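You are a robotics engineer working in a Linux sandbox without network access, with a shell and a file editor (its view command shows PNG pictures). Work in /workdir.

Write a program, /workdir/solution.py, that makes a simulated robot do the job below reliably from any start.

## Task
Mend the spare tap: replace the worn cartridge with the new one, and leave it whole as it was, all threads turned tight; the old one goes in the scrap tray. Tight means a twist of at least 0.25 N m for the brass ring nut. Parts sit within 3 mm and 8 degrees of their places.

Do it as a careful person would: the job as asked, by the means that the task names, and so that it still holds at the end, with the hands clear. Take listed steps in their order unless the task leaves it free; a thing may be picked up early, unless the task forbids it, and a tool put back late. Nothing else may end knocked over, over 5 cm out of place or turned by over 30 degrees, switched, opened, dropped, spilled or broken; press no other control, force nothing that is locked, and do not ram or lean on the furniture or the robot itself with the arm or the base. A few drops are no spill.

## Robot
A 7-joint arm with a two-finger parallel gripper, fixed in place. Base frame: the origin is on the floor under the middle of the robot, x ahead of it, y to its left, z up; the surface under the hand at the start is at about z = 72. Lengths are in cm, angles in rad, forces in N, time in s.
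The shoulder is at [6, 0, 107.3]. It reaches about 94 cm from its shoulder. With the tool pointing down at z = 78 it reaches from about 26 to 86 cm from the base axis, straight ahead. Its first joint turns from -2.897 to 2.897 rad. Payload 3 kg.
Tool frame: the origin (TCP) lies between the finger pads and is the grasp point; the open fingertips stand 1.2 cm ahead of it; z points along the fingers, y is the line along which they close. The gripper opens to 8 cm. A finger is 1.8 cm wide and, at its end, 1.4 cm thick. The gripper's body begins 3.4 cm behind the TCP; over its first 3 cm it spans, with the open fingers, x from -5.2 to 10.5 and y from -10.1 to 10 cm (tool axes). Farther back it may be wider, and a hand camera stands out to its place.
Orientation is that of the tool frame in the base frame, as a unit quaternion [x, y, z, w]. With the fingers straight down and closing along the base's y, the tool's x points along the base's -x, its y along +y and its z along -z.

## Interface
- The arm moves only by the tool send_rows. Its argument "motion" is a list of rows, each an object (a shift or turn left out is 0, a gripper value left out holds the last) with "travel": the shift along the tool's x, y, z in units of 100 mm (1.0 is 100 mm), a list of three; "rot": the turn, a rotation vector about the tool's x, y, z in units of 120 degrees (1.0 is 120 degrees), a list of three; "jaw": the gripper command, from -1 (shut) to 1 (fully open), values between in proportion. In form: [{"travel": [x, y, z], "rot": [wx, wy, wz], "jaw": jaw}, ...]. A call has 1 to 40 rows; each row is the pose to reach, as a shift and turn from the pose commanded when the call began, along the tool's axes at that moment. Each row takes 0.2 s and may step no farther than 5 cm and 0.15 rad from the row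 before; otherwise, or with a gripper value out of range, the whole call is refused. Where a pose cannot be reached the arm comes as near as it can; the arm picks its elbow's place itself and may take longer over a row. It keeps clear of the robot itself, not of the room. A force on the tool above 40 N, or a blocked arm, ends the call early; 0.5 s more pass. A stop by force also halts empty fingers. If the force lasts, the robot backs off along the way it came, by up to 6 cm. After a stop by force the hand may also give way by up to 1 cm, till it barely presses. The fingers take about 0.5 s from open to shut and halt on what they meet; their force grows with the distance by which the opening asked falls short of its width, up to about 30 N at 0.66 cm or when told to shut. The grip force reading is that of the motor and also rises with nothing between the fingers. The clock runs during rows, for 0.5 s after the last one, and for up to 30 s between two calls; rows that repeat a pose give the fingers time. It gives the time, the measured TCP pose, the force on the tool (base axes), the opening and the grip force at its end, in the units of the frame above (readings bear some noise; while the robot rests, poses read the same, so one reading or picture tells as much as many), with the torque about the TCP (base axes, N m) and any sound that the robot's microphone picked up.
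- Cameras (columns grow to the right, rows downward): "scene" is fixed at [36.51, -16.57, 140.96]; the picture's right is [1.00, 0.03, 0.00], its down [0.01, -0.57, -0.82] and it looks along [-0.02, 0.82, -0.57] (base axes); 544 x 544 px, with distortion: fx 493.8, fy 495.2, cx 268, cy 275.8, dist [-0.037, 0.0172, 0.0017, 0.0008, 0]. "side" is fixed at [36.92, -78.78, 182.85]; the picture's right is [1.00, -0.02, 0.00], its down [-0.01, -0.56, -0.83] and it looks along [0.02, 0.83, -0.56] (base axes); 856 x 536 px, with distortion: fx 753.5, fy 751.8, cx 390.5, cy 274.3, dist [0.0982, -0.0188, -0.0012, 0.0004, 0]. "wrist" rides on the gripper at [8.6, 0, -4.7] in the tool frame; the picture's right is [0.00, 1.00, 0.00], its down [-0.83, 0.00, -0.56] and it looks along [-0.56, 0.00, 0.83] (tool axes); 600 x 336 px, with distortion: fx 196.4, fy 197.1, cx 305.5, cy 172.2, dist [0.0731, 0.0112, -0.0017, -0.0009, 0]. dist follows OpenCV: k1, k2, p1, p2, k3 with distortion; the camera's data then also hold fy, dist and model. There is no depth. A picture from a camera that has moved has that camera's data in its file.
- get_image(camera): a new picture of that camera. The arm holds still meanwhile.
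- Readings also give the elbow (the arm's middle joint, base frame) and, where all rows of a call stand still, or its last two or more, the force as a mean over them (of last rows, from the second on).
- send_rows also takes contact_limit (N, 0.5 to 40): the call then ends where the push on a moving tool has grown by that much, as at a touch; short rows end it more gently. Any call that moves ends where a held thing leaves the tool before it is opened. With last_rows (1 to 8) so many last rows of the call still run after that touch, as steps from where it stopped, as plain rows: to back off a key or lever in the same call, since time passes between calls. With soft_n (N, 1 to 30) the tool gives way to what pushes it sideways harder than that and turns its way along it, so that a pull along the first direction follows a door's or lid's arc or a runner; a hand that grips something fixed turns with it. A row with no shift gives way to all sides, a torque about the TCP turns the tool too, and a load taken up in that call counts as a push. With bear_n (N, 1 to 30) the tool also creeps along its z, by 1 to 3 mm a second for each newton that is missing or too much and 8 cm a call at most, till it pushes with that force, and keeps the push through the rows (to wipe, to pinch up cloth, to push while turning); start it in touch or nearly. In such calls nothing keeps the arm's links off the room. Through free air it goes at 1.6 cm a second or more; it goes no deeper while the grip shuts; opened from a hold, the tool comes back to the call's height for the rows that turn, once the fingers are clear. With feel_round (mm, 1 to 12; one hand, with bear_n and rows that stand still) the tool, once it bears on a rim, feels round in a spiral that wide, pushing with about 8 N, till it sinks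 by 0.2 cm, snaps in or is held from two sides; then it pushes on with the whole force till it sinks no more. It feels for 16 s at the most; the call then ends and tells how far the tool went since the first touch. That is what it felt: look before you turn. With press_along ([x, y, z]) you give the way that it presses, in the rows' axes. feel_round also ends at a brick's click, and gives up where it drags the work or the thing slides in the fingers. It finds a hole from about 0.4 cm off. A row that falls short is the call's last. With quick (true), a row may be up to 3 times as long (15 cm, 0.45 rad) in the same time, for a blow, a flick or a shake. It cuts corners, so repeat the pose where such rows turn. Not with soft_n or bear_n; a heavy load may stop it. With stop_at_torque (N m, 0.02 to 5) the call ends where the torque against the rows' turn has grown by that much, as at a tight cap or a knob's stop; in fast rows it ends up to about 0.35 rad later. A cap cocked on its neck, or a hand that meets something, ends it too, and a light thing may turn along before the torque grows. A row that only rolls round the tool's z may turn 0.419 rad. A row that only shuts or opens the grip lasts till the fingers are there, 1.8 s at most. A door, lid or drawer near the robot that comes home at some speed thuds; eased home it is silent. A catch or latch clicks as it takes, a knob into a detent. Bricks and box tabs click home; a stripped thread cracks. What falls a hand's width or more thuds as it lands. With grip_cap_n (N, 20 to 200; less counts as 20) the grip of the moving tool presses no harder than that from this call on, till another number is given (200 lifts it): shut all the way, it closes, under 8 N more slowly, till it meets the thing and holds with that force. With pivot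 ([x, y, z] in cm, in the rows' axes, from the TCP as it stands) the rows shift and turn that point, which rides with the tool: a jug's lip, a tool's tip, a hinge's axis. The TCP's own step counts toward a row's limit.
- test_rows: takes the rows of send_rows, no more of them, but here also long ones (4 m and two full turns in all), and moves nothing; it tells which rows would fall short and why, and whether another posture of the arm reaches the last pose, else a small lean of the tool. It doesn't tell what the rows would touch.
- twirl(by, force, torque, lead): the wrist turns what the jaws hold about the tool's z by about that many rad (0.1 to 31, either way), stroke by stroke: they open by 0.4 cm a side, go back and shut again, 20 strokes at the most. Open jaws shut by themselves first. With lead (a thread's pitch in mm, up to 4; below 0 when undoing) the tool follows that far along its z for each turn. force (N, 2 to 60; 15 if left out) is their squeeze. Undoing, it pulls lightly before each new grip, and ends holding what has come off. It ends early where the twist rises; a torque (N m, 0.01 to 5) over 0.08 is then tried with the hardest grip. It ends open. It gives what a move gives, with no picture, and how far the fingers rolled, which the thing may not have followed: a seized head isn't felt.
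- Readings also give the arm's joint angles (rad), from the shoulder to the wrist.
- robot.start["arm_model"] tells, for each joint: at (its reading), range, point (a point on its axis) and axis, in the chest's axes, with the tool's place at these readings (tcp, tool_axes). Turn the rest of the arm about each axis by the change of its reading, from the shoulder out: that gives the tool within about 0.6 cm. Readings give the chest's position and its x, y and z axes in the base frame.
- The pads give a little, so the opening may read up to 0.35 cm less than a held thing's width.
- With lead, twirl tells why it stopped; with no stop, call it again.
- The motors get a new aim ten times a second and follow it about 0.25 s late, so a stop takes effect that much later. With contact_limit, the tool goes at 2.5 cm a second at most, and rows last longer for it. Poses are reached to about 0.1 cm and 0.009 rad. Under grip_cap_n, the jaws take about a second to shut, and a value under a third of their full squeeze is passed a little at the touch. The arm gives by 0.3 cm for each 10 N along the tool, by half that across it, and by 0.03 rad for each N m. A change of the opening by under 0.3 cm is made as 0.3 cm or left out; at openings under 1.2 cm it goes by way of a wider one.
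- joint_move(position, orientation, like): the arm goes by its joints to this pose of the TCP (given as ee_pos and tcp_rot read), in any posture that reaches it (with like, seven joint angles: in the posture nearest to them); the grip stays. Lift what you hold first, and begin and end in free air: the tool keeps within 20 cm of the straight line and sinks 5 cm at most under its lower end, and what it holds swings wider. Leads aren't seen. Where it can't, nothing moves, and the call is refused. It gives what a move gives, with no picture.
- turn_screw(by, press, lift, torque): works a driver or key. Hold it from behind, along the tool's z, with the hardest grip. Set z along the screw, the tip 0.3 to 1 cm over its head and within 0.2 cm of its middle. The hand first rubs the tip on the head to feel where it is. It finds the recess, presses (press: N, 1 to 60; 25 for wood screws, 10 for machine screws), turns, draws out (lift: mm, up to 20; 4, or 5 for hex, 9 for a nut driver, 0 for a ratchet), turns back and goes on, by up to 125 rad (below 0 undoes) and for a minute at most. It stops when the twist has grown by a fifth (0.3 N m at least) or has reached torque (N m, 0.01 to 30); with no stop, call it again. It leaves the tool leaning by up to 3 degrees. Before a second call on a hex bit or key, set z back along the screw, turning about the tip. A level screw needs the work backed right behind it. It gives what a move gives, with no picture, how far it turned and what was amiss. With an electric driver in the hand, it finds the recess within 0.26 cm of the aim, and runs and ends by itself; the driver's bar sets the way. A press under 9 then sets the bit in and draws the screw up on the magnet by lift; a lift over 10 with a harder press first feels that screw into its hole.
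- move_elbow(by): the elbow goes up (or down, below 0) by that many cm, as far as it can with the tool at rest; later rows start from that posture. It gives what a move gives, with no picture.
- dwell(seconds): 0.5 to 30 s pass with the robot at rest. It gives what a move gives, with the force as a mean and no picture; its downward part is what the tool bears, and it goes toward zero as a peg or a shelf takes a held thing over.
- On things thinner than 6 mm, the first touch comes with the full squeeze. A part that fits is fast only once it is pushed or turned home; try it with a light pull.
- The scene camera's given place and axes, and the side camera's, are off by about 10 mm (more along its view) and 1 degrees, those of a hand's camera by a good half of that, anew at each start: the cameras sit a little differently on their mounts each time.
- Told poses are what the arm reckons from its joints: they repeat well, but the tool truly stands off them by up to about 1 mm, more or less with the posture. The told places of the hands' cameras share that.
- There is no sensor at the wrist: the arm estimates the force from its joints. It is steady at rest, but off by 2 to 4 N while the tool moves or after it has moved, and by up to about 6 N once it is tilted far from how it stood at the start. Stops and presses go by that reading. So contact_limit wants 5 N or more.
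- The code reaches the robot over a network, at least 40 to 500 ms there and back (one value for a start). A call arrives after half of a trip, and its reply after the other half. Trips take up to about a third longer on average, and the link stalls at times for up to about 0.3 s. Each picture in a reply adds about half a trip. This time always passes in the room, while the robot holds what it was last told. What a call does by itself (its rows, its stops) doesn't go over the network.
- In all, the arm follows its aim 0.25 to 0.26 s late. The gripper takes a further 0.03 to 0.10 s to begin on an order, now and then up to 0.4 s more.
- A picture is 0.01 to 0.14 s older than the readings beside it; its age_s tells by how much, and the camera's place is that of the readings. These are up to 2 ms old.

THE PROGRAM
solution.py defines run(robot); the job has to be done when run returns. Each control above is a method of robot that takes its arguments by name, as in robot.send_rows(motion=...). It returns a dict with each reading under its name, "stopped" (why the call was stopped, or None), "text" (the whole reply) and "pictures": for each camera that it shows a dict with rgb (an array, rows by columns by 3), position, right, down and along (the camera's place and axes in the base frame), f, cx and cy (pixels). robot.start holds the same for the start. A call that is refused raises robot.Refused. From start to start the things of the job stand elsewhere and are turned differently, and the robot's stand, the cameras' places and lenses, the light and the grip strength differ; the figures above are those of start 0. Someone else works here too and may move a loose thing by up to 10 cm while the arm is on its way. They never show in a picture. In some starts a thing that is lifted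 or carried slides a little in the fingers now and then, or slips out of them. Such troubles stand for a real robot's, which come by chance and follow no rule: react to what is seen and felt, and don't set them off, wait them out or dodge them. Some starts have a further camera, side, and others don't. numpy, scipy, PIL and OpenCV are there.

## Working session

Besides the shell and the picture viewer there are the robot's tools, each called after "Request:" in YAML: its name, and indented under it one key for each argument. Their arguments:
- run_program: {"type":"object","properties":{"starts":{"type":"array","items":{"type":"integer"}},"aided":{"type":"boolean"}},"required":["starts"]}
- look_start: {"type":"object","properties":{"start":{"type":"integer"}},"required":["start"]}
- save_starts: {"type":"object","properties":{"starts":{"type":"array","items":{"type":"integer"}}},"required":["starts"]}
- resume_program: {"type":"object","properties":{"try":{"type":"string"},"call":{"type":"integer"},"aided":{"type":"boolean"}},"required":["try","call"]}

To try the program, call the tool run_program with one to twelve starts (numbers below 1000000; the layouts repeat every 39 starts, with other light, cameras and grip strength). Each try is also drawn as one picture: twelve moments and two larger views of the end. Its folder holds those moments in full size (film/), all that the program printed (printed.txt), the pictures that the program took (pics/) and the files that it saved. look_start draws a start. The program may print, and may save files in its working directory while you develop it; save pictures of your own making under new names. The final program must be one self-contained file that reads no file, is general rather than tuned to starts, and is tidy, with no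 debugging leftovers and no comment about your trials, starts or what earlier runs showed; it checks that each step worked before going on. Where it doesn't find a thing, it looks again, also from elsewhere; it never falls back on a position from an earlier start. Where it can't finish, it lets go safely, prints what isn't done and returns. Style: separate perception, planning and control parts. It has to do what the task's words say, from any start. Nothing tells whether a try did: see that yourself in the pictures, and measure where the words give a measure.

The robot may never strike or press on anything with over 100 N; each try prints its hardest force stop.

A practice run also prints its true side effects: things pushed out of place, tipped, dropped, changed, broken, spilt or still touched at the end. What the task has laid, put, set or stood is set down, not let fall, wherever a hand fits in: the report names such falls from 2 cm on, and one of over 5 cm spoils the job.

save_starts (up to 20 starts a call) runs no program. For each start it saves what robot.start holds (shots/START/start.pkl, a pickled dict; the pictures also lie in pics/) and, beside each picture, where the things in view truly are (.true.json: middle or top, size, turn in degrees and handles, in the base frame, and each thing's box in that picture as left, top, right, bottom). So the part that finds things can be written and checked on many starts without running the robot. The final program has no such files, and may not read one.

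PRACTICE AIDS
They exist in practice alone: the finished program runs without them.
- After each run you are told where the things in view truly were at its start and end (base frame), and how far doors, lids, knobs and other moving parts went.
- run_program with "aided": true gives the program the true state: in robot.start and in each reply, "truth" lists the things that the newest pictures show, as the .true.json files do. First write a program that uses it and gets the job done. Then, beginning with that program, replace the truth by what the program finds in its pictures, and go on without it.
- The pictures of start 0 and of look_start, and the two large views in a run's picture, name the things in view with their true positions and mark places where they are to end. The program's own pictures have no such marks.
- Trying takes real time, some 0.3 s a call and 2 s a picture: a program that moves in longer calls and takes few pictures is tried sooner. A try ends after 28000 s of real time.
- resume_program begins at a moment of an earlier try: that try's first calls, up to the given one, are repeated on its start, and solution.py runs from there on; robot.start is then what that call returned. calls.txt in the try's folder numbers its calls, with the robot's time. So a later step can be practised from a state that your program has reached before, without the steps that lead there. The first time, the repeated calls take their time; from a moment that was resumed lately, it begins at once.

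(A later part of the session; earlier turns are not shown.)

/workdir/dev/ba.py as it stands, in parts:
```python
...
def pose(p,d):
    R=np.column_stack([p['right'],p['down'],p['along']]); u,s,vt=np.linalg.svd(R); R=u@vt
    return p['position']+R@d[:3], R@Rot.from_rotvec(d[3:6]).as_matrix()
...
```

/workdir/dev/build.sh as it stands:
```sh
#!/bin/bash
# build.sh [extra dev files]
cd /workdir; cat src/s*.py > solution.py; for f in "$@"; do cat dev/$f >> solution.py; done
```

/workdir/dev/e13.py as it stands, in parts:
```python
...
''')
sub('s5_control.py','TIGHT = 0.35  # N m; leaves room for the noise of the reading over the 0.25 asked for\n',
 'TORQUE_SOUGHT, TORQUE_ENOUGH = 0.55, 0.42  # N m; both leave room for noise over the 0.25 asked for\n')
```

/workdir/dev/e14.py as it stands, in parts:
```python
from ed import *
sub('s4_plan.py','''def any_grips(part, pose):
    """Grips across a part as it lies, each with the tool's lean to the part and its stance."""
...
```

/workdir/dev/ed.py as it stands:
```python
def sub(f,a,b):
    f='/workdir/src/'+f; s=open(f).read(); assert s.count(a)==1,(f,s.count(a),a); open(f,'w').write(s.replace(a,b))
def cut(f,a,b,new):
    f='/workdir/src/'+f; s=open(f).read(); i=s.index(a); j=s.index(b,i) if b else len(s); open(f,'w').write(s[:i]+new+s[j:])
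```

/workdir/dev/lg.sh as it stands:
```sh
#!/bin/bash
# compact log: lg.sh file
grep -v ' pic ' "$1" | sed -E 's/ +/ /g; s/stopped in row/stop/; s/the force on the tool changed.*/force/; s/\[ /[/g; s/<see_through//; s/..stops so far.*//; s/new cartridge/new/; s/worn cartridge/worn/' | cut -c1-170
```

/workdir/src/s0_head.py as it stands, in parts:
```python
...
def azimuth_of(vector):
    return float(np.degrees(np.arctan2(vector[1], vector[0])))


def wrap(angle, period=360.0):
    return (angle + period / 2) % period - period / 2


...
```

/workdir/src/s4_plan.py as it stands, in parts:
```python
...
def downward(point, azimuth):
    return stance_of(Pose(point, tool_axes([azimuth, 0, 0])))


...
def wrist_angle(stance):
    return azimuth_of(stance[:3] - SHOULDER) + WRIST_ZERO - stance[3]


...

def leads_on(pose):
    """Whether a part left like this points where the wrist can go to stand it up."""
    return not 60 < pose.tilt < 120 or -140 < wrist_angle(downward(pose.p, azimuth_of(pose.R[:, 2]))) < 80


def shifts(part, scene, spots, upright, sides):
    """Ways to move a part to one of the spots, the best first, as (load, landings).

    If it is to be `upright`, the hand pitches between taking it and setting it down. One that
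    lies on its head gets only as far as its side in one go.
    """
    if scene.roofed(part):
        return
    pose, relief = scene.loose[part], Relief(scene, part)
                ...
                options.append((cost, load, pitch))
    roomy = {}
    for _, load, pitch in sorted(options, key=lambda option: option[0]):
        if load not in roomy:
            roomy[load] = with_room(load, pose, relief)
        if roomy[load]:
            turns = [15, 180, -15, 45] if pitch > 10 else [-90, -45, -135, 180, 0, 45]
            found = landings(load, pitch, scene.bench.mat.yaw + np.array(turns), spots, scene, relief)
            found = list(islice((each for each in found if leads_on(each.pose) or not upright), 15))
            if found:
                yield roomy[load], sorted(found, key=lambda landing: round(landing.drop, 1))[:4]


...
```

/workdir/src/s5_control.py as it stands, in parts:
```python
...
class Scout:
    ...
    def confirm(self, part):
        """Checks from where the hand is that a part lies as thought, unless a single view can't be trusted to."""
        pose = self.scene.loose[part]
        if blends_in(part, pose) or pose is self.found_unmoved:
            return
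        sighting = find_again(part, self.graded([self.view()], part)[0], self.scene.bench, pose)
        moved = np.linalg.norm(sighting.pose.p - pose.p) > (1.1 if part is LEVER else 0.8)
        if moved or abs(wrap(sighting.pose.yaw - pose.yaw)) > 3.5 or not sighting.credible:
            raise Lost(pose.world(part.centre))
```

```bash
cd /workdir; dev/lg.sh runs/064_start1010/log.txt | grep -E '## [lcs]|close_on|land<|insert' | grep -v look_round | cut -c1-150 | head -44
```

```text
 ## locate ring nut at [6.2 -18.48 1.74] yaw 89 tilt 101 | err [0.84 0.71 1.56] yaw -0 tilt 180 rib True 5.7s
 ## clear_away ['lever'] False LOST? 0.2s
 ## confirm LOST [33.69 53.69 74. ]
 ## locate lever at [-0.01 -19.64 -0.99] yaw -59 tilt 0 | err [-0.05 -0.19 -0.04] yaw -0 tilt 0 rib True 6.9s
 ## clear_away ['lever'] True LOST? 9.1s
 ## set_aside LOST [38.04 49.51 74.56]
 ## locate ring nut at [6.11 -18.7 1.71] yaw -24 tilt 100 | err [0.65 0.58 1.54] yaw 0 tilt 180 rib True 2.8s
 ## clear_away ['lever'] False LOST? 0.2s
 ## set_aside LOST [34.35 49.38 74.54]
 ## locate ring nut at [5.35 -20.91 -0.99] yaw 0 tilt 0 | err [-0.2 0.12 -0.04] yaw 0 tilt 180 rib True 3.0s
 ## confirm lever at [-0.01 -19.64 -0.99] yaw -59 tilt 0 | err [-0.05 -0.19 -0.04] yaw -0 tilt 0 0.0s
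 ## confirm lever at [-0.01 -19.64 -0.99] yaw -59 tilt 0 | err [-0.05 -0.19 -0.04] yaw -0 tilt 0 0.0s
 67 t668 jaws<close_on<pick n3 [0.01 -19.62 73.7 ] [270 0 0] q3 11 q7 -16 F[-2 0 1] w 4.38 
 68 t672 travel<land<carry n17 [22.08 -19.47 76.25] [225 0 0] q3 4 q7 -1 F[-2 -1 0] w 4.38 off[-0.27 -0.07 -0.06] tilt 0 
 69 t674 feel<land<carry n11 [22.01 -19.43 73.72] [225 0 0] q3 3 q7 -0 F[-2 0 2] w 4.38 off[-0.23 -0.13 -0.08] tilt 0 stop 9: force
 71 t678 withdraw<land<carry n5 [22.06 -19.49 80.77] [225 0 0] q3 5 q7 -1 F[-2 -1 0] w 7.47 
 ## confirm lever at [22.03 -19.5 -1. ] yaw -105 tilt 0 | err [-0.3 -0.13 -0.05] yaw -1 tilt 0 0.4s
 ## clear_away ['lever'] True LOST? 2.3s
 ## set_aside LOST [36.5 48.92 72.96]
 ## locate ring nut at [5.53 -20.93 0.92] yaw -179 tilt 179 | err [-0.09 -0.02 -0.03] yaw -0 tilt 180 rib True 2.9s
 ## confirm ring nut at [5.53 -20.93 0.92] yaw -179 tilt 179 | err [-0.09 -0.02 -0.03] yaw -0 tilt 180 0.3s
 ## confirm ring nut at [5.53 -20.93 0.92] yaw -179 tilt 179 | err [-0.09 -0.02 -0.03] yaw -0 tilt 180 0.3s
 89 t718 jaws<close_on<pick n3 [5.55 -20.92 73.7 ] [241 -23 0] q3 1 q7 4 F[-1 0 0] w 4.67 
 90 t722 travel<land<carry n29 [8.94 -20.05 76.95] [304 0 0] q3 17 q7 -55 F[-1 1 1] w 0.00 off[0.07 0.77 3.3 ] tilt 180 stop 15: the held thing left t
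 ## set_aside LOST [39.65 47. 76.95]
 ## locate ring nut at [9.05 -20.95 0.95] yaw 159 tilt 179 | err [-0.1 -0.03 -0. ] yaw -0 tilt 180 rib True 2.7s
 ## confirm ring nut at [9.05 -20.95 0.95] yaw 159 tilt 179 | err [-0.1 -0.03 -0. ] yaw -0 tilt 180 0.3s
 ## confirm ring nut at [9.05 -20.95 0.95] yaw 159 tilt 179 | err [-0.1 -0.03 -0. ] yaw -0 tilt 180 0.2s
107 t761 jaws<close_on<pick n3 [9.02 -20.98 73.69] [279 -22 0] q3 25 q7 -79 F[-1 -1 0] w 4.75 
108 t767 travel<land<carry n23 [10.32 -19.67 77.65] [330 67 0] q3 -39 q7 -42 F[-1 -1 -1] w 4.67 off[0.03 -0.06 0.2 ] tilt 91 
109 t769 feel<land<carry n8 [10.38 -19.66 75.24] [331 68 0] q3 -38 q7 -40 F[0 0 -2] w 4.67 off[0.01 -0.05 0.14] tilt 91 
 ## set_aside LOST [41.52 45.93 75.23]
 ## locate ring nut at [12.04 -19.25 1.42] yaw 60 tilt 90 | err [-0.11 -0.04 0.02] yaw 0 tilt 90 rib True 2.7s
 ## confirm ring nut at [12.04 -19.25 1.42] yaw 60 tilt 90 | err [-0.11 -0.04 0.02] yaw 0 tilt 90 0.2s
 ## confirm ring nut at [12.04 -19.25 1.42] yaw 60 tilt 90 | err [-0.11 -0.04 0.02] yaw 0 tilt 90 0.2s
126 t805 jaws<close_on<pick n3 [11.17 -19.49 74.34] [154 -23 9] q3 -46 q7 74 F[-1 0 -1] w 4.78 
127 t810 travel<land<carry n21 [11.07 -19.52 77.01] [251 0 0] q3 -16 q7 -33 F[-1 0 0] w 4.78 off[-0.04 -0.06 -0.09] tilt 113 
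128 t816 travel<land<carry n21 [10.98 -19.48 76.82] [329 60 1] q3 -42 q7 -47 F[0 -1 -2] w 4.78 off[0.02 -0.08 0.07] tilt 173 
129 t818 feel<land<carry n8 [11.05 -19.54 74.36] [331 60 0] q3 -41 q7 -46 F[-1 1 -1] w 4.78 off[0.03 -0.01 -0.04] tilt 173 
 ## set_aside LOST [41.52 45.93 74.4 ]
 ## locate ring nut at [10.99 -19.68 1.02] yaw -172 tilt 177 | err [-0.06 -0.03 0.07] yaw 0 tilt 180 rib True 2.9s
 ## confirm ring nut at [10.99 -19.68 1.02] yaw -172 tilt 177 | err [-0.06 -0.03 0.07] yaw 0 tilt 180 0.3s
 ## confirm ring nut at [10.99 -19.68 1.02] yaw -172 tilt 177 | err [-0.06 -0.03 0.07] yaw 0 tilt 180 0.3s
146 t854 jaws<close_on<pick n3 [10.95 -19.68 73.72] [128 -27 0] q3 -52 q7 95 F[-1 0 0] w 4.83 
```

```bash
cd /workdir; dev/build.sh proxy.py drop2.py; python -c "import solution"
```

```text
(no output)
```

Request:
run_program:
  starts: [1012,1013,1014,1015,1016,1017,1018,1019,1020,1021,1022,1023]
  aided: true

```text
start 1012: the program ran to its end; ended at 1880 s after 806 calls; force stops 0; side effects: none; picture: runs/065_start1012/film.png
truly, at the start (base frame, cm): new cartridge middle [35.7, 62.2, 76.5], turned -20.0 degrees; chrome dome middle [47.7, 53.4, 85.5], turned -45.0 degrees; chrome lever middle [50.6, 50.5, 89.0], turned -45.0 degrees; scrap tray top [58.7, 33.9, 73.4], turned -45.0 degrees
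truly, at the end (base frame, cm): new cartridge middle [47.6, 53.5, 85.7], turned -45.0 degrees; chrome dome middle [47.6, 53.5, 85.5], turned 179.0 degrees; chrome lever middle [50.5, 50.7, 89.0], turned -45.0 degrees; worn cartridge middle [57.5, 35.3, 75.1], turned -179.0 degrees; scrap tray top [58.7, 33.9, 73.4], turned -45.0 degrees; spare tap middle [51.3, 49.8, 79.3], turned -45.0 degrees; green work board middle [49.2, 52.0, 72.5], turned -45.0 degrees; scrap tray middle [58.7, 33.9, 74.1], turned -45.0 degrees
Done: take off the lever
Done: take off the dome
Done: take off the ring nut
Done: put the worn cartridge in the scrap tray
Done: fit the new cartridge
Done: fit the ring nut
Done: fit the dome
Done: fit the lever

start 1013: the program ran to its end; ended at 930 s after 408 calls; force stops 0; side effects: none; picture: runs/065_start1013/film.png
truly, at the start (base frame, cm): new cartridge middle [35.5, 71.8, 76.5], turned -82.0 degrees; chrome dome middle [47.7, 60.5, 85.5], turned -45.0 degrees; chrome lever middle [50.6, 57.6, 89.0], turned -45.0 degrees; scrap tray top [58.7, 41.0, 73.4], turned -45.0 degrees
truly, at the end (base frame, cm): new cartridge middle [47.6, 60.3, 85.7], turned -44.0 degrees; chrome dome middle [47.6, 60.4, 85.5], turned -21.0 degrees; chrome lever middle [50.5, 57.6, 89.0], turned -44.0 degrees; worn cartridge middle [58.7, 40.1, 76.9], turned 1.0 degrees; scrap tray top [58.7, 41.0, 73.4], turned -45.0 degrees; spare tap middle [51.4, 56.7, 79.3], turned -45.0 degrees; green work board middle [49.2, 59.0, 72.5], turned -45.0 degrees; scrap tray middle [58.7, 41.0, 74.1], turned -45.0 degrees
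Done: take off the lever
Done: take off the dome
Done: take off the ring nut
Done: put the worn cartridge in the scrap tray
Done: fit the new cartridge
Done: fit the ring nut
Done: fit the dome
Done: fit the lever

start 1014: the program ran to its end; ended at 928 s after 421 calls; force stops 1, the hardest at 40 N; side effects: tap worn was dropped, not set down; tap nut was dropped, not set down; tap handle was dropped, not set down; picture: runs/065_start1014/film.png
truly, at the start (base frame, cm): new cartridge middle [27.2, 68.1, 76.5], turned -5.0 degrees; chrome dome middle [40.7, 60.5, 85.5], turned -45.0 degrees; chrome lever middle [43.5, 57.6, 89.0], turned -45.0 degrees; scrap tray top [51.6, 41.0, 73.4], turned -45.0 degrees; spare tap middle [44.4, 56.7, 79.3], turned -45.0 degrees
truly, at the end (base frame, cm): new cartridge middle [40.6, 60.5, 85.7], turned -44.0 degrees; chrome dome middle [40.6, 60.5, 85.5], turned -50.0 degrees; chrome lever middle [43.5, 57.6, 89.0], turned -46.0 degrees; worn cartridge middle [49.6, 40.0, 75.1], turned -144.0 degrees; scrap tray top [51.6, 41.0, 73.4], turned -45.0 degrees; spare tap middle [44.4, 56.8, 79.3], turned -45.0 degrees; green work board middle [42.1, 59.1, 72.5], turned -45.0 degrees; scrap tray middle [51.6, 41.0, 74.1], turned -45.0 degrees
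Done: take off the lever
Done: take off the dome
Done: take off the ring nut
Done: put the worn cartridge in the scrap tray
Done: fit the new cartridge
Done: fit the ring nut
Done: fit the dome
Done: fit the lever

start 1015: the program ran to its end; ended at 989 s after 412 calls; force stops 0; side effects: tap cartridge was dropped, not set down; tap worn was dropped, not set down; picture: runs/065_start1015/film.png
truly, at the start (base frame, cm): new cartridge middle [41.3, 69.7, 76.5], turned 123.0 degrees; chrome dome middle [51.3, 64.0, 85.5], turned -45.0 degrees; chrome lever middle [54.1, 61.1, 89.0], turned -45.0 degrees; scrap tray top [62.2, 44.5, 73.4], turned -45.0 degrees
truly, at the end (base frame, cm): new cartridge middle [51.1, 64.0, 85.7], turned -46.0 degrees; chrome dome middle [51.1, 64.1, 85.5], turned -46.0 degrees; chrome lever middle [54.0, 61.2, 89.0], turned -45.0 degrees; worn cartridge middle [62.1, 45.8, 75.1], turned 180.0 degrees; scrap tray top [62.2, 44.6, 73.4], turned -45.0 degrees; spare tap middle [54.8, 60.4, 79.3], turned -45.0 degrees; green work board middle [52.7, 62.6, 72.5], turned -45.0 degrees; scrap tray middle [62.2, 44.6, 74.1], turned -45.0 degrees
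Done: take off the lever
Done: take off the dome
Done: take off the ring nut
Done: put the worn cartridge in the scrap tray
Done: fit the new cartridge
Done: fit the ring nut
Done: fit the dome
Done: fit the lever

start 1016: the program ran to its end; ended at 1535 s after 818 calls; force stops 0; side effects: none; picture: runs/065_start1016/film.png
truly, at the start (base frame, cm): new cartridge middle [41.0, 66.1, 76.5], turned -88.0 degrees; chrome dome middle [51.3, 56.9, 85.5], turned -45.0 degrees; chrome lever middle [54.1, 54.0, 89.0], turned -45.0 degrees; scrap tray top [62.2, 37.5, 73.4], turned -45.0 degrees
truly, at the end (base frame, cm): new cartridge middle [51.2, 56.9, 85.7], turned -45.0 degrees; chrome dome middle [51.2, 56.9, 85.5], turned 29.0 degrees; chrome lever middle [45.3, 39.3, 73.7], turned 87.0 degrees; worn cartridge middle [62.2, 37.5, 76.9], turned 0.0 degrees; scrap tray top [62.2, 37.5, 73.4], turned -45.0 degrees; spare tap middle [54.9, 53.2, 79.3], turned -45.0 degrees; green work board middle [52.7, 55.5, 72.5], turned -45.0 degrees; scrap tray middle [62.2, 37.5, 74.1], turned -45.0 degrees
Done: take off the lever
Done: take off the dome
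Done: take off the ring nut
Done: put the worn cartridge in the scrap tray
Done: fit the new cartridge
Done: fit the ring nut
Done: fit the dome
Stopped: the lever would not go where it should. Not done: fit the lever

start 1017: the program ran to its end; ended at 1945 s after 952 calls; force stops 0; side effects: none; picture: runs/065_start1017/film.png
truly, at the start (base frame, cm): new cartridge middle [33.4, 69.2, 76.5], turned 31.0 degrees; chrome dome middle [44.2, 64.0, 85.5], turned -45.0 degrees; chrome lever middle [47.1, 61.1, 89.0], turned -45.0 degrees; scrap tray top [55.2, 44.5, 73.4], turned -45.0 degrees; spare tap middle [47.9, 60.3, 79.3], turned -45.0 degrees
truly, at the end (base frame, cm): new cartridge middle [44.0, 64.0, 85.7], turned -46.0 degrees; chrome dome middle [44.1, 64.0, 85.5], turned 10.0 degrees; chrome lever middle [22.6, 52.5, 73.7], turned -90.0 degrees; worn cartridge middle [55.3, 44.4, 76.9], turned 0.0 degrees; scrap tray top [55.1, 44.5, 73.4], turned -45.0 degrees; spare tap middle [47.8, 60.3, 79.3], turned -45.0 degrees; green work board middle [45.6, 62.6, 72.5], turned -45.0 degrees; scrap tray middle [55.1, 44.5, 74.1], turned -45.0 degrees
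Done: take off the lever
Done: take off the dome
Done: take off the ring nut
Done: put the worn cartridge in the scrap tray
Done: fit the new cartridge
Done: fit the ring nut
Done: fit the dome
Stopped: the lever would not go where it should. Not done: fit the lever

start 1018: the program ran to its end; ended at 869 s after 357 calls; force stops 0; side effects: none; picture: runs/065_start1018/film.png
truly, at the start (base frame, cm): new cartridge middle [36.7, 67.5, 76.5], turned -79.0 degrees; chrome dome middle [47.7, 60.5, 85.5], turned -45.0 degrees; chrome lever middle [50.6, 57.6, 89.0], turned -45.0 degrees; scrap tray top [58.7, 41.0, 73.4], turned -45.0 degrees; spare tap middle [51.4, 56.7, 79.3], turned -45.0 degrees; green work board middle [49.1, 59.0, 72.5], turned -45.0 degrees; scrap tray middle [58.7, 41.0, 74.1], turned -45.0 degrees
truly, at the end (base frame, cm): new cartridge middle [47.7, 60.5, 85.7], turned -46.0 degrees; chrome dome middle [47.7, 60.5, 85.5], turned -174.0 degrees; chrome lever middle [50.6, 57.6, 89.0], turned -45.0 degrees; worn cartridge middle [58.7, 40.2, 75.1], turned 0.0 degrees; scrap tray top [58.7, 41.0, 73.4], turned -45.0 degrees; spare tap middle [51.4, 56.8, 79.3], turned -45.0 degrees; green work board middle [49.2, 59.1, 72.5], turned -45.0 degrees; scrap tray middle [58.7, 41.0, 74.1], turned -45.0 degrees
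Done: take off the lever
Done: take off the dome
Done: take off the ring nut
Done: put the worn cartridge in the scrap tray
Done: fit the new cartridge
Done: fit the ring nut
Done: fit the dome
Done: fit the lever

start 1019: the program ran to its end; ended at 450 s after 163 calls; force stops 0; side effects: tap dome on the floor; picture: runs/065_start1019/film.png
truly, at the start (base frame, cm): new cartridge middle [33.7, 68.3, 76.5], turned 116.0 degrees; chrome dome middle [44.2, 64.0, 85.5], turned -45.0 degrees; chrome lever middle [47.1, 61.1, 89.0], turned -45.0 degrees; scrap tray top [55.2, 44.5, 73.4], turned -45.0 degrees; spare tap middle [47.9, 60.3, 79.3], turned -45.0 degrees
truly, at the end (base frame, cm): new cartridge middle [33.7, 68.3, 76.5], turned 116.0 degrees; brass ring nut middle [44.2, 64.0, 85.2], turned -45.0 degrees; chrome dome middle [27.5, 128.1, 2.8], turned -130.0 degrees; chrome lever middle [33.3, 47.4, 74.2], turned -45.0 degrees; worn cartridge middle [44.1, 63.9, 85.7], turned -45.0 degrees; scrap tray top [55.2, 44.5, 73.4], turned -45.0 degrees; spare tap middle [47.9, 60.3, 79.3], turned -45.0 degrees; green work board middle [45.6, 62.6, 72.5], turned -45.0 degrees; scrap tray middle [55.2, 44.5, 74.1], turned -45.0 degrees
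Done: take off the lever
Stopped: the dome could not be found. Not done: take off the dome; take off the ring nut; put the worn cartridge in the scrap tray; fit the new cartridge; fit the ring nut; fit the dome; fit the lever

start 1020: the program ran to its end; ended at 1024 s after 445 calls; force stops 0; side effects: none; picture: runs/065_start1020/film.png
truly, at the start (base frame, cm): new cartridge middle [43.9, 69.1, 76.5], turned 64.0 degrees; chrome dome middle [54.8, 60.5, 85.5], turned -45.0 degrees; chrome lever middle [57.7, 57.6, 89.0], turned -45.0 degrees; scrap tray top [65.8, 41.0, 73.4], turned -45.0 degrees
truly, at the end (base frame, cm): new cartridge middle [54.8, 60.5, 85.7], turned -45.0 degrees; chrome dome middle [54.8, 60.5, 85.5], turned 123.0 degrees; chrome lever middle [57.7, 57.6, 89.0], turned -45.0 degrees; worn cartridge middle [65.9, 41.0, 76.9], turned 0.0 degrees; scrap tray top [65.8, 41.0, 73.4], turned -45.0 degrees; spare tap middle [58.5, 56.8, 79.3], turned -45.0 degrees; green work board middle [56.2, 59.1, 72.5], turned -45.0 degrees; scrap tray middle [65.8, 41.0, 74.1], turned -45.0 degrees
Done: take off the lever
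Done: take off the dome
Done: take off the ring nut
Done: put the worn cartridge in the scrap tray
Done: fit the new cartridge
Done: fit the ring nut
Done: fit the dome
Done: fit the lever

start 1021: the program ran to its end; ended at 700 s after 307 calls; force stops 0; side effects: none; picture: runs/065_start1021/film.png
truly, at the start (base frame, cm): new cartridge middle [38.8, 58.7, 76.5], turned 113.0 degrees; chrome dome middle [51.3, 49.9, 85.5], turned -45.0 degrees; chrome lever middle [54.1, 47.0, 89.0], turned -45.0 degrees; scrap tray top [62.2, 30.4, 73.4], turned -45.0 degrees
truly, at the end (base frame, cm): new cartridge middle [51.2, 49.9, 85.7], turned -45.0 degrees; chrome dome middle [51.3, 50.0, 85.5], turned -54.0 degrees; chrome lever middle [54.1, 47.0, 89.0], turned -46.0 degrees; worn cartridge middle [62.3, 30.5, 76.9], turned 0.0 degrees; scrap tray top [62.2, 30.4, 73.4], turned -45.0 degrees; spare tap middle [54.9, 46.2, 79.3], turned -45.0 degrees; green work board middle [52.7, 48.5, 72.5], turned -45.0 degrees; scrap tray middle [62.2, 30.4, 74.1], turned -45.0 degrees
Done: take off the lever
Done: take off the dome
Done: take off the ring nut
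Done: put the worn cartridge in the scrap tray
Done: fit the new cartridge
Done: fit the ring nut
Done: fit the dome
Done: fit the lever

start 1022: the program ran to its end; ended at 548 s after 230 calls; force stops 0; side effects: none; picture: runs/065_start1022/film.png
truly, at the start (base frame, cm): new cartridge middle [34.3, 54.0, 76.5], turned -5.0 degrees; chrome dome middle [47.7, 46.3, 85.5], turned -45.0 degrees; chrome lever middle [50.6, 43.4, 89.0], turned -45.0 degrees; scrap tray top [58.7, 26.9, 73.4], turned -45.0 degrees
truly, at the end (base frame, cm): new cartridge middle [47.8, 46.4, 85.7], turned -46.0 degrees; chrome dome middle [47.8, 46.4, 85.5], turned -46.0 degrees; chrome lever middle [50.6, 43.5, 89.0], turned -46.0 degrees; worn cartridge middle [58.8, 25.7, 75.1], turned -135.0 degrees; scrap tray top [58.7, 26.9, 73.4], turned -45.0 degrees; spare tap middle [51.5, 42.7, 79.3], turned -46.0 degrees; green work board middle [49.2, 44.9, 72.5], turned -45.0 degrees; scrap tray middle [58.7, 26.9, 74.1], turned -45.0 degrees; tap leaflet middle [64.4, 64.3, 85.3], turned -42.0 degrees
Done: take off the lever
Done: take off the dome
Done: take off the ring nut
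Done: put the worn cartridge in the scrap tray
Done: fit the new cartridge
Done: fit the ring nut
Done: fit the dome
Done: fit the lever

start 1023: the program ran to its end; ended at 1060 s after 465 calls; force stops 0; side effects: tap nut was dropped, not set down; tap handle was dropped, not set down; tap worn was dropped, not set down; picture: runs/065_start1023/film.png
truly, at the start (base frame, cm): new cartridge middle [28.7, 63.0, 76.5], turned -17.0 degrees; chrome dome middle [40.7, 53.4, 85.5], turned -45.0 degrees; chrome lever middle [43.5, 50.5, 89.0], turned -45.0 degrees; scrap tray top [51.6, 33.9, 73.4], turned -45.0 degrees; scrap tray middle [51.6, 33.9, 74.1], turned -45.0 degrees
truly, at the end (base frame, cm): new cartridge middle [40.5, 53.5, 85.7], turned -42.0 degrees; chrome dome middle [40.6, 53.5, 85.5], turned -46.0 degrees; chrome lever middle [43.5, 50.6, 89.0], turned -46.0 degrees; worn cartridge middle [51.9, 35.4, 75.3], turned 2.0 degrees; scrap tray top [51.6, 34.0, 73.4], turned -45.0 degrees; spare tap middle [44.3, 49.7, 79.3], turned -46.0 degrees; green work board middle [42.1, 52.0, 72.5], turned -45.0 degrees; scrap tray middle [51.6, 34.0, 74.1], turned -45.0 degrees
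Done: take off the lever
Done: take off the dome
Done: take off the ring nut
Done: put the worn cartridge in the scrap tray
Done: fit the new cartridge
Done: fit the ring nut
Done: fit the dome
Done: fit the lever
```

```bash
cd /workdir; for r in 1016 1017; do echo == $r; dev/lg.sh runs/065_start$r/log.txt | sed -n '/install ======== dome True/,$p' | grep -E 'DROP|## locate|close_on<pick|feel<land' | sed -E 's/rib True.*//; s/q3 .* w / w /; s/t[0-9]+ //' | cut -c1-140 | head -34; done
```

```text
== 1016
308 jaws<close_on<pick n3 [0.1 -19.52 73.77] [315 0 0]  w 4.37 
 !!!! DROP lever at [0.02 -3.59 20.35]
 ## locate lever not loose 
 ## locate lever not loose 
 ## locate lever at [7.95 -18.8 1.22] yaw -17 tilt 91 | err [-0.05 0.04 0.1 ] yaw 0 tilt 90 
370 jaws<close_on<pick n3 [7.58 -18.1 74.27] [253 1 0]  w 4.34 
372 feel<land<carry n11 [11.97 -18.7 74.27] [360 0 0]  w 4.34 off[0.1 -0.08 0.18] tilt 89 stop 8: force
 ## locate lever at [12.57 -17.93 1.56] yaw 90 tilt 101 | err [0.05 -0.09 0.14] yaw 1 tilt 90 
 ## locate lever at [12.6 -17.82 1.67] yaw 91 tilt 104 | err [0.08 -0.08 0.19] yaw 2 tilt 90 
415 jaws<close_on<pick n3 [12.04 -18.42 74.49] [360 -1 -4]  w 4.34 
417 feel<land<carry n11 [11.91 -18.54 74.49] [360 0 0]  w 4.34 off[-0.1 -0.03 0.23] tilt 90 stop 9: force
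 ## locate lever at [12.47 -17.83 1.81] yaw 91 tilt 108 | err [0.24 -0.08 0.22] yaw 3 tilt 90 
 ## locate lever at [12.25 -18.2 1.2 ] yaw 89 tilt 89 | err [-0.15 -0.1 0.04] yaw 1 tilt 90 
465 jaws<close_on<pick n3 [11.73 -18.77 74.19] [359 -1 -7]  w 4.34 
467 feel<land<carry n11 [11.96 -18.6 74.19] [360 0 0]  w 4.34 off[0.13 0. -0.01] tilt 90 stop 9: force
 ## locate lever at [12.36 -17.65 1.38] yaw 91 tilt 95 | err [-0.03 -0.19 0.09] yaw 1 tilt 90 
 ## locate lever at [12.4 -17.51 1.58] yaw 92 tilt 101 | err [0.09 -0.15 0.16] yaw 2 tilt 90 
511 jaws<close_on<pick n3 [11.84 -18.11 74.45] [362 4 -4]  w 4.34 
513 feel<land<carry n11 [11.96 -18.62 74.5 ] [360 0 0]  w 4.34 off[-0.07 -0.11 0.25] tilt 86 stop 8: force
 ## locate lever at [12.37 -17.91 1.56] yaw 89 tilt 101 | err [0.04 -0.12 0.17] yaw 1 tilt 90 
 ## locate lever at [12.38 -18.04 1.52] yaw 89 tilt 100 | err [-0.01 -0.2 0.14] yaw 1 tilt 90 
557 jaws<close_on<pick n3 [11.81 -18.59 74.42] [359 2 -5]  w 4.34 
559 feel<land<carry n11 [11.93 -18.57 74.46] [360 0 0]  w 4.34 off[0.02 -0.06 0.17] tilt 88 stop 8: force
 ## locate lever at [12.42 -17.86 1.69] yaw 89 tilt 104 | err [0.14 -0.12 0.2 ] yaw 1 tilt 90 
 ## locate lever at [12.37 -17.93 1.51] yaw 89 tilt 99 | err [0.06 -0.11 0.13] yaw 1 tilt 90 
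602 jaws<close_on<pick n3 [11.74 -18.45 74.33] [359 2 -5]  w 4.34 
604 feel<land<carry n11 [11.93 -18.68 74.34] [360 0 0]  w 4.34 off[-0.1 -0.04 0.07] tilt 89 stop 9: force
 ## locate lever at [12.46 -17.73 1.88] yaw 92 tilt 110 | err [0.23 -0.06 0.24] yaw 3 tilt 90 
 ## locate lever at [12.34 -18.02 1.49] yaw 90 tilt 99 | err [0. -0.09 0.13] yaw 1 tilt 90 
647 jaws<close_on<pick n3 [11.75 -18.59 74.44] [360 1 -5]  w 4.34 
649 feel<land<carry n11 [11.89 -18.64 74.46] [360 0 0]  w 4.34 off[0.01 -0.08 0.2 ] tilt 89 stop 8: force
 ## locate lever at [12.5 -17.82 1.8 ] yaw 91 tilt 107 | err [0.14 -0.2 0.28] yaw 2 tilt 90 
 ## locate lever at [12.24 -18.09 1.2 ] yaw 89 tilt 90 | err [-0.2 -0.14 0.04] yaw 0 tilt 90 
695 jaws<close_on<pick n3 [11.66 -18.63 74.22] [359 0 -7]  w 4.34 
== 1017
509 jaws<close_on<pick n3 [0.12 -19.45 73.75] [314 0 0]  w 4.38 
 !!!! DROP lever at [0.04 -6.52 19.08]
 ## locate lever at [1.06 -14.23 2.51] yaw -58 tilt 167 | err [0.01 0.09 -0.03] yaw 2 tilt 160 
536 jaws<close_on<pick n3 [1.12 -14.14 74.79] [337 -21 9]  w 4.41 
538 feel<land<carry n11 [-19.77 -7.76 75.24] [359 60 0]  w 4.40 off[-0.04 0.11 -0.18] tilt 85 stop 8: force
 ## locate lever at [-14.87 -5.21 3.5 ] yaw -98 tilt 178 | err [-0.15 0.07 -0.01] yaw 2 tilt 175 
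 ## locate lever at [-14.8 -5.13 3.5 ] yaw -100 tilt 176 | err [-0.08 0.08 -0.02] yaw -0 tilt 175 
570 jaws<close_on<pick n3 [-14.73 -5.12 75.73] [277 -27 3]  w 4.24 
572 feel<land<carry n11 [-19.76 -7.83 75.23] [359 60 0]  w 4.24 off[-0.06 0.02 -0.02] tilt 87 stop 9: force
 ## locate lever at [-15.49 -6.61 3.5 ] yaw -90 tilt 172 | err [-0.02 0.12 -0.05] yaw -2 tilt 175 
592 jaws<close_on<pick n3 [-15.4 -6.58 75.8 ] [303 -25 7]  w 4.38 
594 feel<land<carry n7 [-12.02 -19.78 74.38] [330 60 0]  w 4.38 off[0. -0.05 -0.04] tilt 86 
 ## locate lever at [-7.23 -20.63 2.5 ] yaw -119 tilt 173 | err [-0.08 0.12 0.02] yaw 2 tilt 175 
 ## locate lever at [-7.07 -20.61 2.5 ] yaw -120 tilt 174 | err [-0.01 0.05 0.01] yaw 1 tilt 175 
637 jaws<close_on<pick n3 [-7.12 -20.69 74.74] [361 61 0]  w 4.40 
639 feel<land<carry n11 [-10.02 -18.62 74.27] [360 -22 0]  w 4.40 off[-0.01 0.08 -0. ] tilt 90 stop 8: force
 ## locate lever at [-8.38 -19.14 1.48] yaw -89 tilt 98 | err [-0. -0. 0.15] yaw -0 tilt 90 
 ## locate lever at [-8.43 -19.16 1.4 ] yaw -89 tilt 95 | err [-0.04 0.01 0.1 ] yaw 0 tilt 90 
678 jaws<close_on<pick n3 [-8.88 -19.8 74.27] [361 -2 6]  w 4.35 
680 feel<land<carry n11 [-10.03 -18.5 74.34] [360 0 0]  w 4.35 off[-0.01 0.02 0.1 ] tilt 91 stop 9: force
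 ## locate lever at [-9.27 -18.16 1.3 ] yaw -90 tilt 93 | err [-0.14 -0.04 0.08] yaw -0 tilt 90 
 ## locate lever at [-9.33 -18.27 1.19] yaw -90 tilt 88 | err [-0.26 -0.09 0.05] yaw -0 tilt 90 
724 jaws<close_on<pick n3 [-9.85 -18.83 74.2 ] [360 -2 7]  w 4.35 
726 feel<land<carry n11 [-10.09 -18.6 74.22] [360 0 0]  w 4.35 off[0.13 -0. -0.06] tilt 91 stop 9: force
 ## locate lever at [-9.09 -18.47 1.19] yaw -91 tilt 86 | err [-0.19 -0.07 0.07] yaw -0 tilt 90 
 ## locate lever at [-8.95 -18.3 1.45] yaw -91 tilt 97 | err [0.05 -0.03 0.12] yaw -0 tilt 90 
762 jaws<close_on<pick n3 [-9.48 -18.83 74.35] [359 0 5]  w 4.35 
764 feel<land<carry n11 [-10.04 -18.58 74.36] [360 0 0]  w 4.35 off[-0.04 0.07 0.1 ] tilt 90 stop 9: force
 ## locate lever at [-9.15 -18.22 1.7 ] yaw -91 tilt 105 | err [0.13 0.07 0.19] yaw -1 tilt 90 
 ## locate lever at [-9.41 -18.44 1.2 ] yaw -90 tilt 90 | err [-0.2 0.04 0.05] yaw 0 tilt 90 
806 jaws<close_on<pick n3 [-9.93 -18.99 74.2 ] [360 0 6]  w 4.35 
808 feel<land<carry n11 [-10.03 -18.64 74.22] [360 0 0]  w 4.35 off[0.11 0.02 0.13] tilt 90 stop 9: force
 ## locate lever at [-9.1 -18.47 1.19] yaw -91 tilt 88 | err [-0.18 -0.06 0.05] yaw -1 tilt 90 
 ## locate lever at [-9.05 -18.36 1.43] yaw -90 tilt 97 | err [0. -0.04 0.11] yaw -0 tilt 90 
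```

```bash
cd /workdir; dev/lg.sh runs/065_start1016/log.txt | sed -n '/^372 /,/^417 /p' | grep -v look_round | cut -c1-170
```

```text
372 t814 feel<land<carry n11 [11.97 -18.7 74.27] [360 0 0] q3 -1 q7 -141 F[-3 1 0] w 4.34 off[0.1 -0.08 0.18] tilt 89 stop 8: force
373 t815 jaws<let_go<land n3 [11.98 -18.69 74.27] [360 0 0] q3 -1 q7 -141 F[-3 2 0] w 7.54 
 ## set_aside LOST [45.21 35.35 74.2 ]
 ## install LOST [45.21 35.35 74.2 ]
374 t817 withdraw<recover n5 [11.94 -18.64 81.28] [360 0 0] q3 -1 q7 -140 F[-3 -1 0] w 7.54 
375 t818 jaws<withdraw<recover n3 [11.94 -18.64 81.27] [360 0 0] q3 -1 q7 -140 F[-3 -1 0] w 8.01 
 ## locate lever at [12.57 -17.93 1.56] yaw 90 tilt 101 | err [0.05 -0.09 0.14] yaw 1 tilt 90 rib True 7.0s
382 test every row is in reach 
383 test would fall short: row 26 row 26: joint 7 at its end (1 is at the shoulder);
384 test would fall short: row 26 row 26: joint 7 at its end (1 is at the shoulder);
385 test would fall short: row 26 row 26: joint 7 at its end (1 is at the shoulder);
386 test every row is in reach 
387 t842 travel<pick<carry n13 [10.11 -19.71 81.03] [181 -18 5] q3 -28 q7 69 F[-3 -1 2] w 8.01 
388 t843 jaws<pick<carry n3 [10.11 -19.71 81.03] [181 -18 5] q3 -29 q7 69 F[-3 -1 2] w 7.49 
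389 t844 pick<carry<stand_up n2 [10.06 -19.64 81.03] [181 -18 5] q3 -28 q7 69 F[-2 1 1] w 7.49 
 ## find_again support 4.3 moved [-0.04 0.15 0. ]
 ## confirm lever at [12.57 -17.93 1.56] yaw 90 tilt 101 | err [0.05 -0.09 0.14] yaw 1 tilt 90 0.4s
391 t846 pick<carry<stand_up n3 [10.9 -19.22 78.54] [181 -18 5] q3 -27 q7 69 F[-3 0 1] w 7.49 
 ## find_again support 3.7 moved [0.08 0.15 0. ]
 ## confirm LOST [45.37 35.37 74.2 ]
 ## set_aside LOST [45.37 35.37 74.2 ]
 ## install LOST [45.37 35.37 74.2 ]
393 t848 withdraw<recover n5 [8.98 -20.38 85.15] [181 -18 5] q3 -31 q7 70 F[-2 1 1] w 7.49 
394 t849 jaws<withdraw<recover n3 [8.99 -20.38 85.14] [181 -18 5] q3 -31 q7 70 F[-2 1 1] w 8.01 
 ## locate lever at [12.6 -17.82 1.67] yaw 91 tilt 104 | err [0.08 -0.08 0.19] yaw 2 tilt 90 rib True 7.1s
401 test would fall short: row 16 row 16: joint 2, 7 at its end (1 is at the shoulde
402 test would fall short: row 16 row 16: joint 2, 7 at its end (1 is at the shoulde
403 test would fall short: row 16 row 16: joint 7 at its end (1 is at the shoulder);
404 test would fall short: row 16 row 16: joint 2, 7 at its end (1 is at the shoulde
405 test would fall short: row 16 row 16: joint 2, 7 at its end (1 is at the shoulde
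406 test every row is in reach 
407 test would fall short: row 24 row 24: joint 7 at its end (1 is at the shoulder);
408 test would fall short: row 24 row 24: joint 7 at its end (1 is at the shoulder);
409 test every row is in reach 
410 t874 travel<pick<carry n8 [11.88 -17.99 81.42] [361 -2 -4] q3 -3 q7 -137 F[-1 1 0] w 8.01 
411 t876 jaws<pick<carry n3 [11.88 -17.99 81.43] [361 -2 -4] q3 -3 q7 -137 F[-1 1 0] w 7.49 
412 t877 pick<carry<stand_up n2 [11.77 -17.91 81.43] [361 -2 -4] q3 -3 q7 -137 F[-2 1 0] w 7.49 
 ## confirm lever at [12.6 -17.82 1.67] yaw 91 tilt 104 | err [0.08 -0.08 0.19] yaw 2 tilt 90 0.0s
413 t878 pick<carry<stand_up n3 [11.98 -18.04 78.8 ] [361 -1 -4] q3 -2 q7 -138 F[-2 0 0] w 7.49 
 ## confirm lever at [12.6 -17.82 1.67] yaw 91 tilt 104 | err [0.08 -0.08 0.19] yaw 2 tilt 90 0.0s
414 t880 feel<pick<carry n9 [12.03 -18.41 74.48] [360 -1 -4] q3 -3 q7 -138 F[-2 0 0] w 7.49 
415 t882 jaws<close_on<pick n3 [12.04 -18.42 74.49] [360 -1 -4] q3 -3 q7 -138 F[-2 0 0] w 4.34 
416 t884 travel<land<carry n4 [11.91 -18.63 77.24] [360 0 0] q3 -1 q7 -139 F[-2 1 -1] w 4.34 off[-0.15 -0.1 0.28] tilt 92 
417 t886 feel<land<carry n11 [11.91 -18.54 74.49] [360 0 0] q3 -0 q7 -139 F[-3 1 2] w 4.34 off[-0.1 -0.03 0.23] tilt 90 stop 9: force
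```

```bash
cd /workdir/dev; python - <<'EOF'
from ed import *
cut('s4_plan.py', 'def leads_on(pose):', 'def shifts(', '''def leads_on(before, after):
    """Whether a move brings a part nearer to standing: to a new place or turn at the least.

    On its side, the part must point where the wrist can go to stand it up.
    """
    anew = np.linalg.norm(after.p - before.p) > 5 or before.R[:, 2] @ after.R[:, 2] < 0.85
    handy = after.tilt > 120 or -140 < wrist_angle(downward(after.p, azimuth_of(after.R[:, 2]))) < 80
    return after.tilt < 60 or (anew and handy)


''')
sub('s4_plan.py', 'leads_on(each.pose)', 'leads_on(pose, each.pose)')
sub('s5_control.py', '''        if moved or abs(wrap(sighting.pose.yaw - pose.yaw)) > 3.5 or not sighting.credible:
''', '''        turned = pose.tilt < 5 and abs(wrap(sighting.pose.yaw - pose.yaw)) > 3.5
        if moved or turned or not sighting.credible:
''')
EOF
cd ..; dev/lg.sh runs/065_start1016/log.txt | sed -n '/DROP lever/,/## locate lever at/p' | grep -E '##' | cut -c1-120 | head -30; for r in 1012 1016 1017; do echo $r; dev/lg.sh runs/065_start$r/log.txt | grep -E '## (set_aside|scrap|install) (LOST|=)' | awk '{print $2 ($3=="LOST"?"-":":" $4 $5)}' | uniq -c | tr -s ' \n' ' ' | cut -c1-900; echo; done
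```

```text
 ## install LOST [49.96 55.66 93.3 ]
 ## look_round support -0.5 tilt 155 6.9s
 ## locate lever not loose rib True 6.9s
 ## measure_tap tap [51.17 56.95 73. ] yaw -45.1 | err [-0.02 0.03] -0.1 0.2s
 ## set_aside LOST [51.17 56.95 88.6 ]
 ## install LOST [51.17 56.95 88.6 ]
 ## look_round support -0.5 tilt 155 6.8s
 ## locate lever not loose rib True 6.8s
 ## look_round support -0.5 tilt 104 7.2s
 ## look_round support 9.4 tilt 111 6.6s
 ## look_round support 10.6 tilt 91 7.2s
 ## locate lever at [7.95 -18.8 1.22] yaw -17 tilt 91 | err [-0.05 0.04 0.1 ] yaw 0 tilt 90 rib True 21.0s
1012
 1 set_aside:leverTrue 2 set_aside- 1 set_aside:domeTrue 21 set_aside- 1 set_aside:ringnut 7 scrap- 1 scrap:wornTrue 1 install:newTrue 1 install:ringnut 1 install:domeTrue 1 install:leverTrue 

1016
 1 set_aside:leverTrue 1 set_aside:domeTrue 1 set_aside:ringnut 1 scrap:wornFalse 1 scrap:wornTrue 1 install:newTrue 1 install:ringnut 1 install- 1 set_aside- 1 install- 1 set_aside- 1 install- 1 set_aside- 1 install- 1 set_aside- 1 install- 1 install:domeTrue 1 install- 1 set_aside- 1 install- 1 set_aside- 1 install- 1 set_aside- 1 install- 1 set_aside- 1 install- 1 set_aside- 1 install- 1 set_aside- 1 install- 1 set_aside- 1 install- 1 set_aside- 1 install- 1 set_aside- 1 install- 1 set_aside- 1 install- 1 set_aside- 1 install- 1 set_aside- 1 install- 1 set_aside- 1 install- 1 set_aside- 1 install- 1 set_aside- 1 install- 1 set_aside- 1 install- 1 set_aside- 1 install- 1 set_aside- 1 install- 1 set_aside- 1 install- 1 set_aside- 1 install- 1 set_aside- 1 install- 

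1017
 1 set_aside:leverTrue 13 set_aside- 1 set_aside:domeTrue 1 set_aside:ringnut 1 scrap:wornFalse 1 scrap:wornTrue 1 install:newTrue 1 install- 1 set_aside- 1 install- 1 set_aside- 1 install- 1 install:ringnut 1 install:domeTrue 1 install- 1 set_aside- 1 install- 1 set_aside- 1 install- 1 set_aside- 1 install- 1 set_aside- 1 install- 1 set_aside- 1 install- 1 set_aside- 1 install- 1 set_aside- 1 install- 1 set_aside- 1 install- 1 set_aside- 1 install- 1 set_aside- 1 install- 1 set_aside- 1 install- 1 set_aside- 1 install- 1 set_aside- 1 install- 1 set_aside- 1 install- 1 set_aside- 1 install- 1 set_aside- 1 install- 1 set_aside- 1 install- 1 set_aside- 1 install- 1 set_aside- 1 install- 1 set_aside- 1 install- 1 set_aside- 1 install- 
```

```bash
cd /workdir; dev/lg.sh runs/065_start1012/log.txt | sed -n '/set_aside ======== dome True/,/set_aside ======== ring/p' | grep -E 'DROP|## locate|close_on<pick|feel<land|confirm LOST|left the|nudge' | sed -E 's/rib True.*//; s/q3 .* w / w /; s/t[0-9]+ //' | cut -c1-130 | head -70
```

```text
 !!!! DROP ring nut at [-4.17 -3.6 19.86]
 ## locate ring nut not loose 
 ## locate ring nut not loose 
 ## locate ring nut at [-25.36 -21.54 0.98] yaw 180 tilt 178 | err [0.06 0.1 0.03] yaw 0 tilt 180 
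183 jaws<close_on<pick n3 [-25.34 -21.44 73.81] [360 -21 0]  w 4.68 
185 feel<land<carry n8 [-22.6 -19.58 75.19] [330 67 0]  w 4.68 off[-0.03 0.03 0.17] tilt 92 
 ## locate ring nut at [-20.99 -19.07 1.43] yaw 62 tilt 90 | err [0.04 0.13 0.02] yaw 0 tilt 90 
 ## confirm LOST [18.54 55.13 74.42]
 ## locate ring nut at [-20.98 -19.1 1.42] yaw 59 tilt 90 | err [0.03 0.12 0.02] yaw -0 tilt 90 
224 jaws<close_on<pick n3 [-21.93 -19.42 74.4 ] [338 52 -10]  w 4.81 
225 travel<land<carry n26 [-21.92 -19.42 76.65] [299 0 0]  w 0.00 off[1.94 0.36 3.66] tilt 180 stop 17: the held thing left the to
 ## locate ring nut at [-20.23 -20.24 0.91] yaw -158 tilt 180 | err [0. 0.11 -0.04] yaw 0 tilt 180 
242 jaws<close_on<pick n3 [-20.19 -20.3 73.67] [277 -23 0]  w 4.81 
244 feel<land<carry n7 [-22.66 -19.7 75.21] [330 67 0]  w 4.81 off[0.02 0.03 0.07] tilt 90 
 ## locate ring nut at [-21.41 -18.05 1.43] yaw 58 tilt 90 | err [-0.02 0.07 0.03] yaw 0 tilt 90 
261 jaws<close_on<pick n3 [-22.33 -18.34 74.41] [152 -30 3]  w 4.83 
264 feel<land<carry n8 [-21.95 -19.46 74.35] [331 60 0]  w 4.81 off[-0.06 -0.01 0. ] tilt 179 
 ## locate ring nut at [-22.03 -19.43 1.01] yaw 174 tilt 177 | err [0.03 0.05 0.06] yaw -0 tilt 180 
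 ## confirm LOST [18.43 55.15 73.06]
 ## locate ring nut at [-18.17 -26.73 0.98] yaw -3 tilt 178 | err [0.12 0.06 0.03] yaw 0 tilt 180 
305 jaws<close_on<pick n3 [-18.13 -26.65 73.72] [327 -21 1]  w 4.83 
307 feel<land<carry n7 [-22.64 -19.67 75.25] [330 67 0]  w 4.83 off[-0.03 0.05 0.06] tilt 92 
 ## locate ring nut at [-21.07 -19.34 1.43] yaw 60 tilt 90 | err [-0. 0. 0.02] yaw 0 tilt 90 
326 jaws<close_on<pick n3 [-21.99 -19.58 74.45] [154 -30 6]  w 4.77 
329 feel<land<carry n8 [-21.84 -19.42 74.32] [330 60 0]  w 4.77 off[0.02 -0.01 0.08] tilt 180 
 ## locate ring nut at [-21.89 -19.38 1. ] yaw -6 tilt 178 | err [0.06 0.09 0.05] yaw -0 tilt 180 
346 jaws<close_on<pick n3 [-21.83 -19.42 73.7 ] [354 -20 0]  w 4.83 
348 feel<land<carry n8 [-22.65 -19.64 75.19] [330 68 0]  w 4.83 off[0.06 0.03 0.11] tilt 92 
 ## locate ring nut at [-21.11 -19.21 1.43] yaw 58 tilt 90 | err [-0.03 0.05 0.02] yaw -0 tilt 90 
 ## confirm LOST [18.37 55.15 74.42]
 ## locate ring nut at [-21.12 -19.18 1.43] yaw 60 tilt 90 | err [-0.01 0.06 0.02] yaw -0 tilt 90 
383 jaws<close_on<pick n3 [-22.01 -19.49 74.34] [332 52 -3]  w 4.83 
385 feel<land<carry n8 [-21.95 -19.49 74.26] [270 -30 0]  w 4.83 off[0.07 0. 0.03] tilt 173 
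 ## locate ring nut at [-21.82 -19.59 1.02] yaw 85 tilt 177 | err [0.07 -0.01 0.07] yaw 0 tilt 180 
402 jaws<close_on<pick n3 [-21.85 -19.54 73.76] [355 -20 0]  w 4.81 
404 feel<land<carry n8 [-22.6 -19.62 75.21] [330 67 0]  w 4.81 off[0.02 0.04 0.08] tilt 93 
 ## locate ring nut at [-21.18 -18.67 1.42] yaw 61 tilt 90 | err [-0.01 0.05 0.02] yaw 0 tilt 90 
421 jaws<close_on<pick n3 [-22.12 -18.96 74.4 ] [152 -30 0]  w 4.70 
422 travel<land<carry n21 [-22.11 -19.09 77.01] [189 0 0]  w 0.00 off[-2.35 -0.82 4. ] tilt 180 stop 12: the held thing left the t
 ## locate ring nut at [-20.04 -17.63 0.91] yaw -179 tilt 180 | err [0.06 0.03 -0.04] yaw 0 tilt 180 
439 jaws<close_on<pick n3 [-20.01 -17.57 73.73] [256 -22 0]  w 4.70 
441 feel<land<carry n7 [-22.62 -19.68 75.24] [330 68 0]  w 4.70 off[0.09 -0.01 0.08] tilt 90 
 ## locate ring nut at [-18.14 -17.82 0.91] yaw 180 tilt 180 | err [-0.02 0.06 -0.04] yaw 0 tilt 180 
458 jaws<close_on<pick n3 [-18.14 -17.84 73.66] [270 -23 0]  w 4.72 
459 travel<land<carry n26 [-22.17 -19.44 76.83] [324 0 0]  w 0.00 off[2.19 -0.04 3.2 ] tilt 180 stop 15: the held thing left the t
 ## locate ring nut at [-19.77 -18.99 0.91] yaw 26 tilt 180 | err [-0. 0.08 -0.04] yaw -0 tilt 180 
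476 jaws<close_on<pick n3 [-19.88 -19.01 73.64] [266 -23 0]  w 4.79 
478 feel<land<carry n8 [-22.59 -19.65 75.21] [330 67 0]  w 4.79 off[0.06 -0.03 -0.09] tilt 90 
 ## locate ring nut at [-20.67 -20.73 1.43] yaw 60 tilt 90 | err [0.01 0.02 0.02] yaw 0 tilt 90 
495 jaws<close_on<pick n3 [-21.63 -21.02 74.47] [155 -22 9]  w 4.81 
498 feel<land<carry n8 [-21.93 -19.52 74.38] [330 60 0]  w 4.81 off[-0.06 0.01 0.06] tilt 173 
 ## locate ring nut at [-21.95 -19.43 0.99] yaw 175 tilt 178 | err [0.08 0.09 0.04] yaw 0 tilt 180 
515 jaws<close_on<pick n3 [-21.99 -19.39 73.76] [355 -20 -1]  w 4.77 
517 feel<land<carry n8 [-22.69 -19.65 75.18] [330 67 0]  w 4.77 off[0.08 0.03 0.15] tilt 92 
 ## locate ring nut at [-23.31 -18.11 1.43] yaw -143 tilt 90 | err [0. 0.07 0.03] yaw 0 tilt 90 
537 jaws<close_on<pick n3 [-22.36 -17.85 74.41] [326 -15 -1]  w 4.70 
539 feel<land<carry n8 [-21.95 -19.37 74.38] [330 60 0]  w 4.70 off[0.07 -0.02 0.09] tilt 14 
 ## locate ring nut at [-22.06 -19.32 -0.99] yaw 0 tilt 0 | err [0.04 0.06 -0.04] yaw -0 tilt 0 
```

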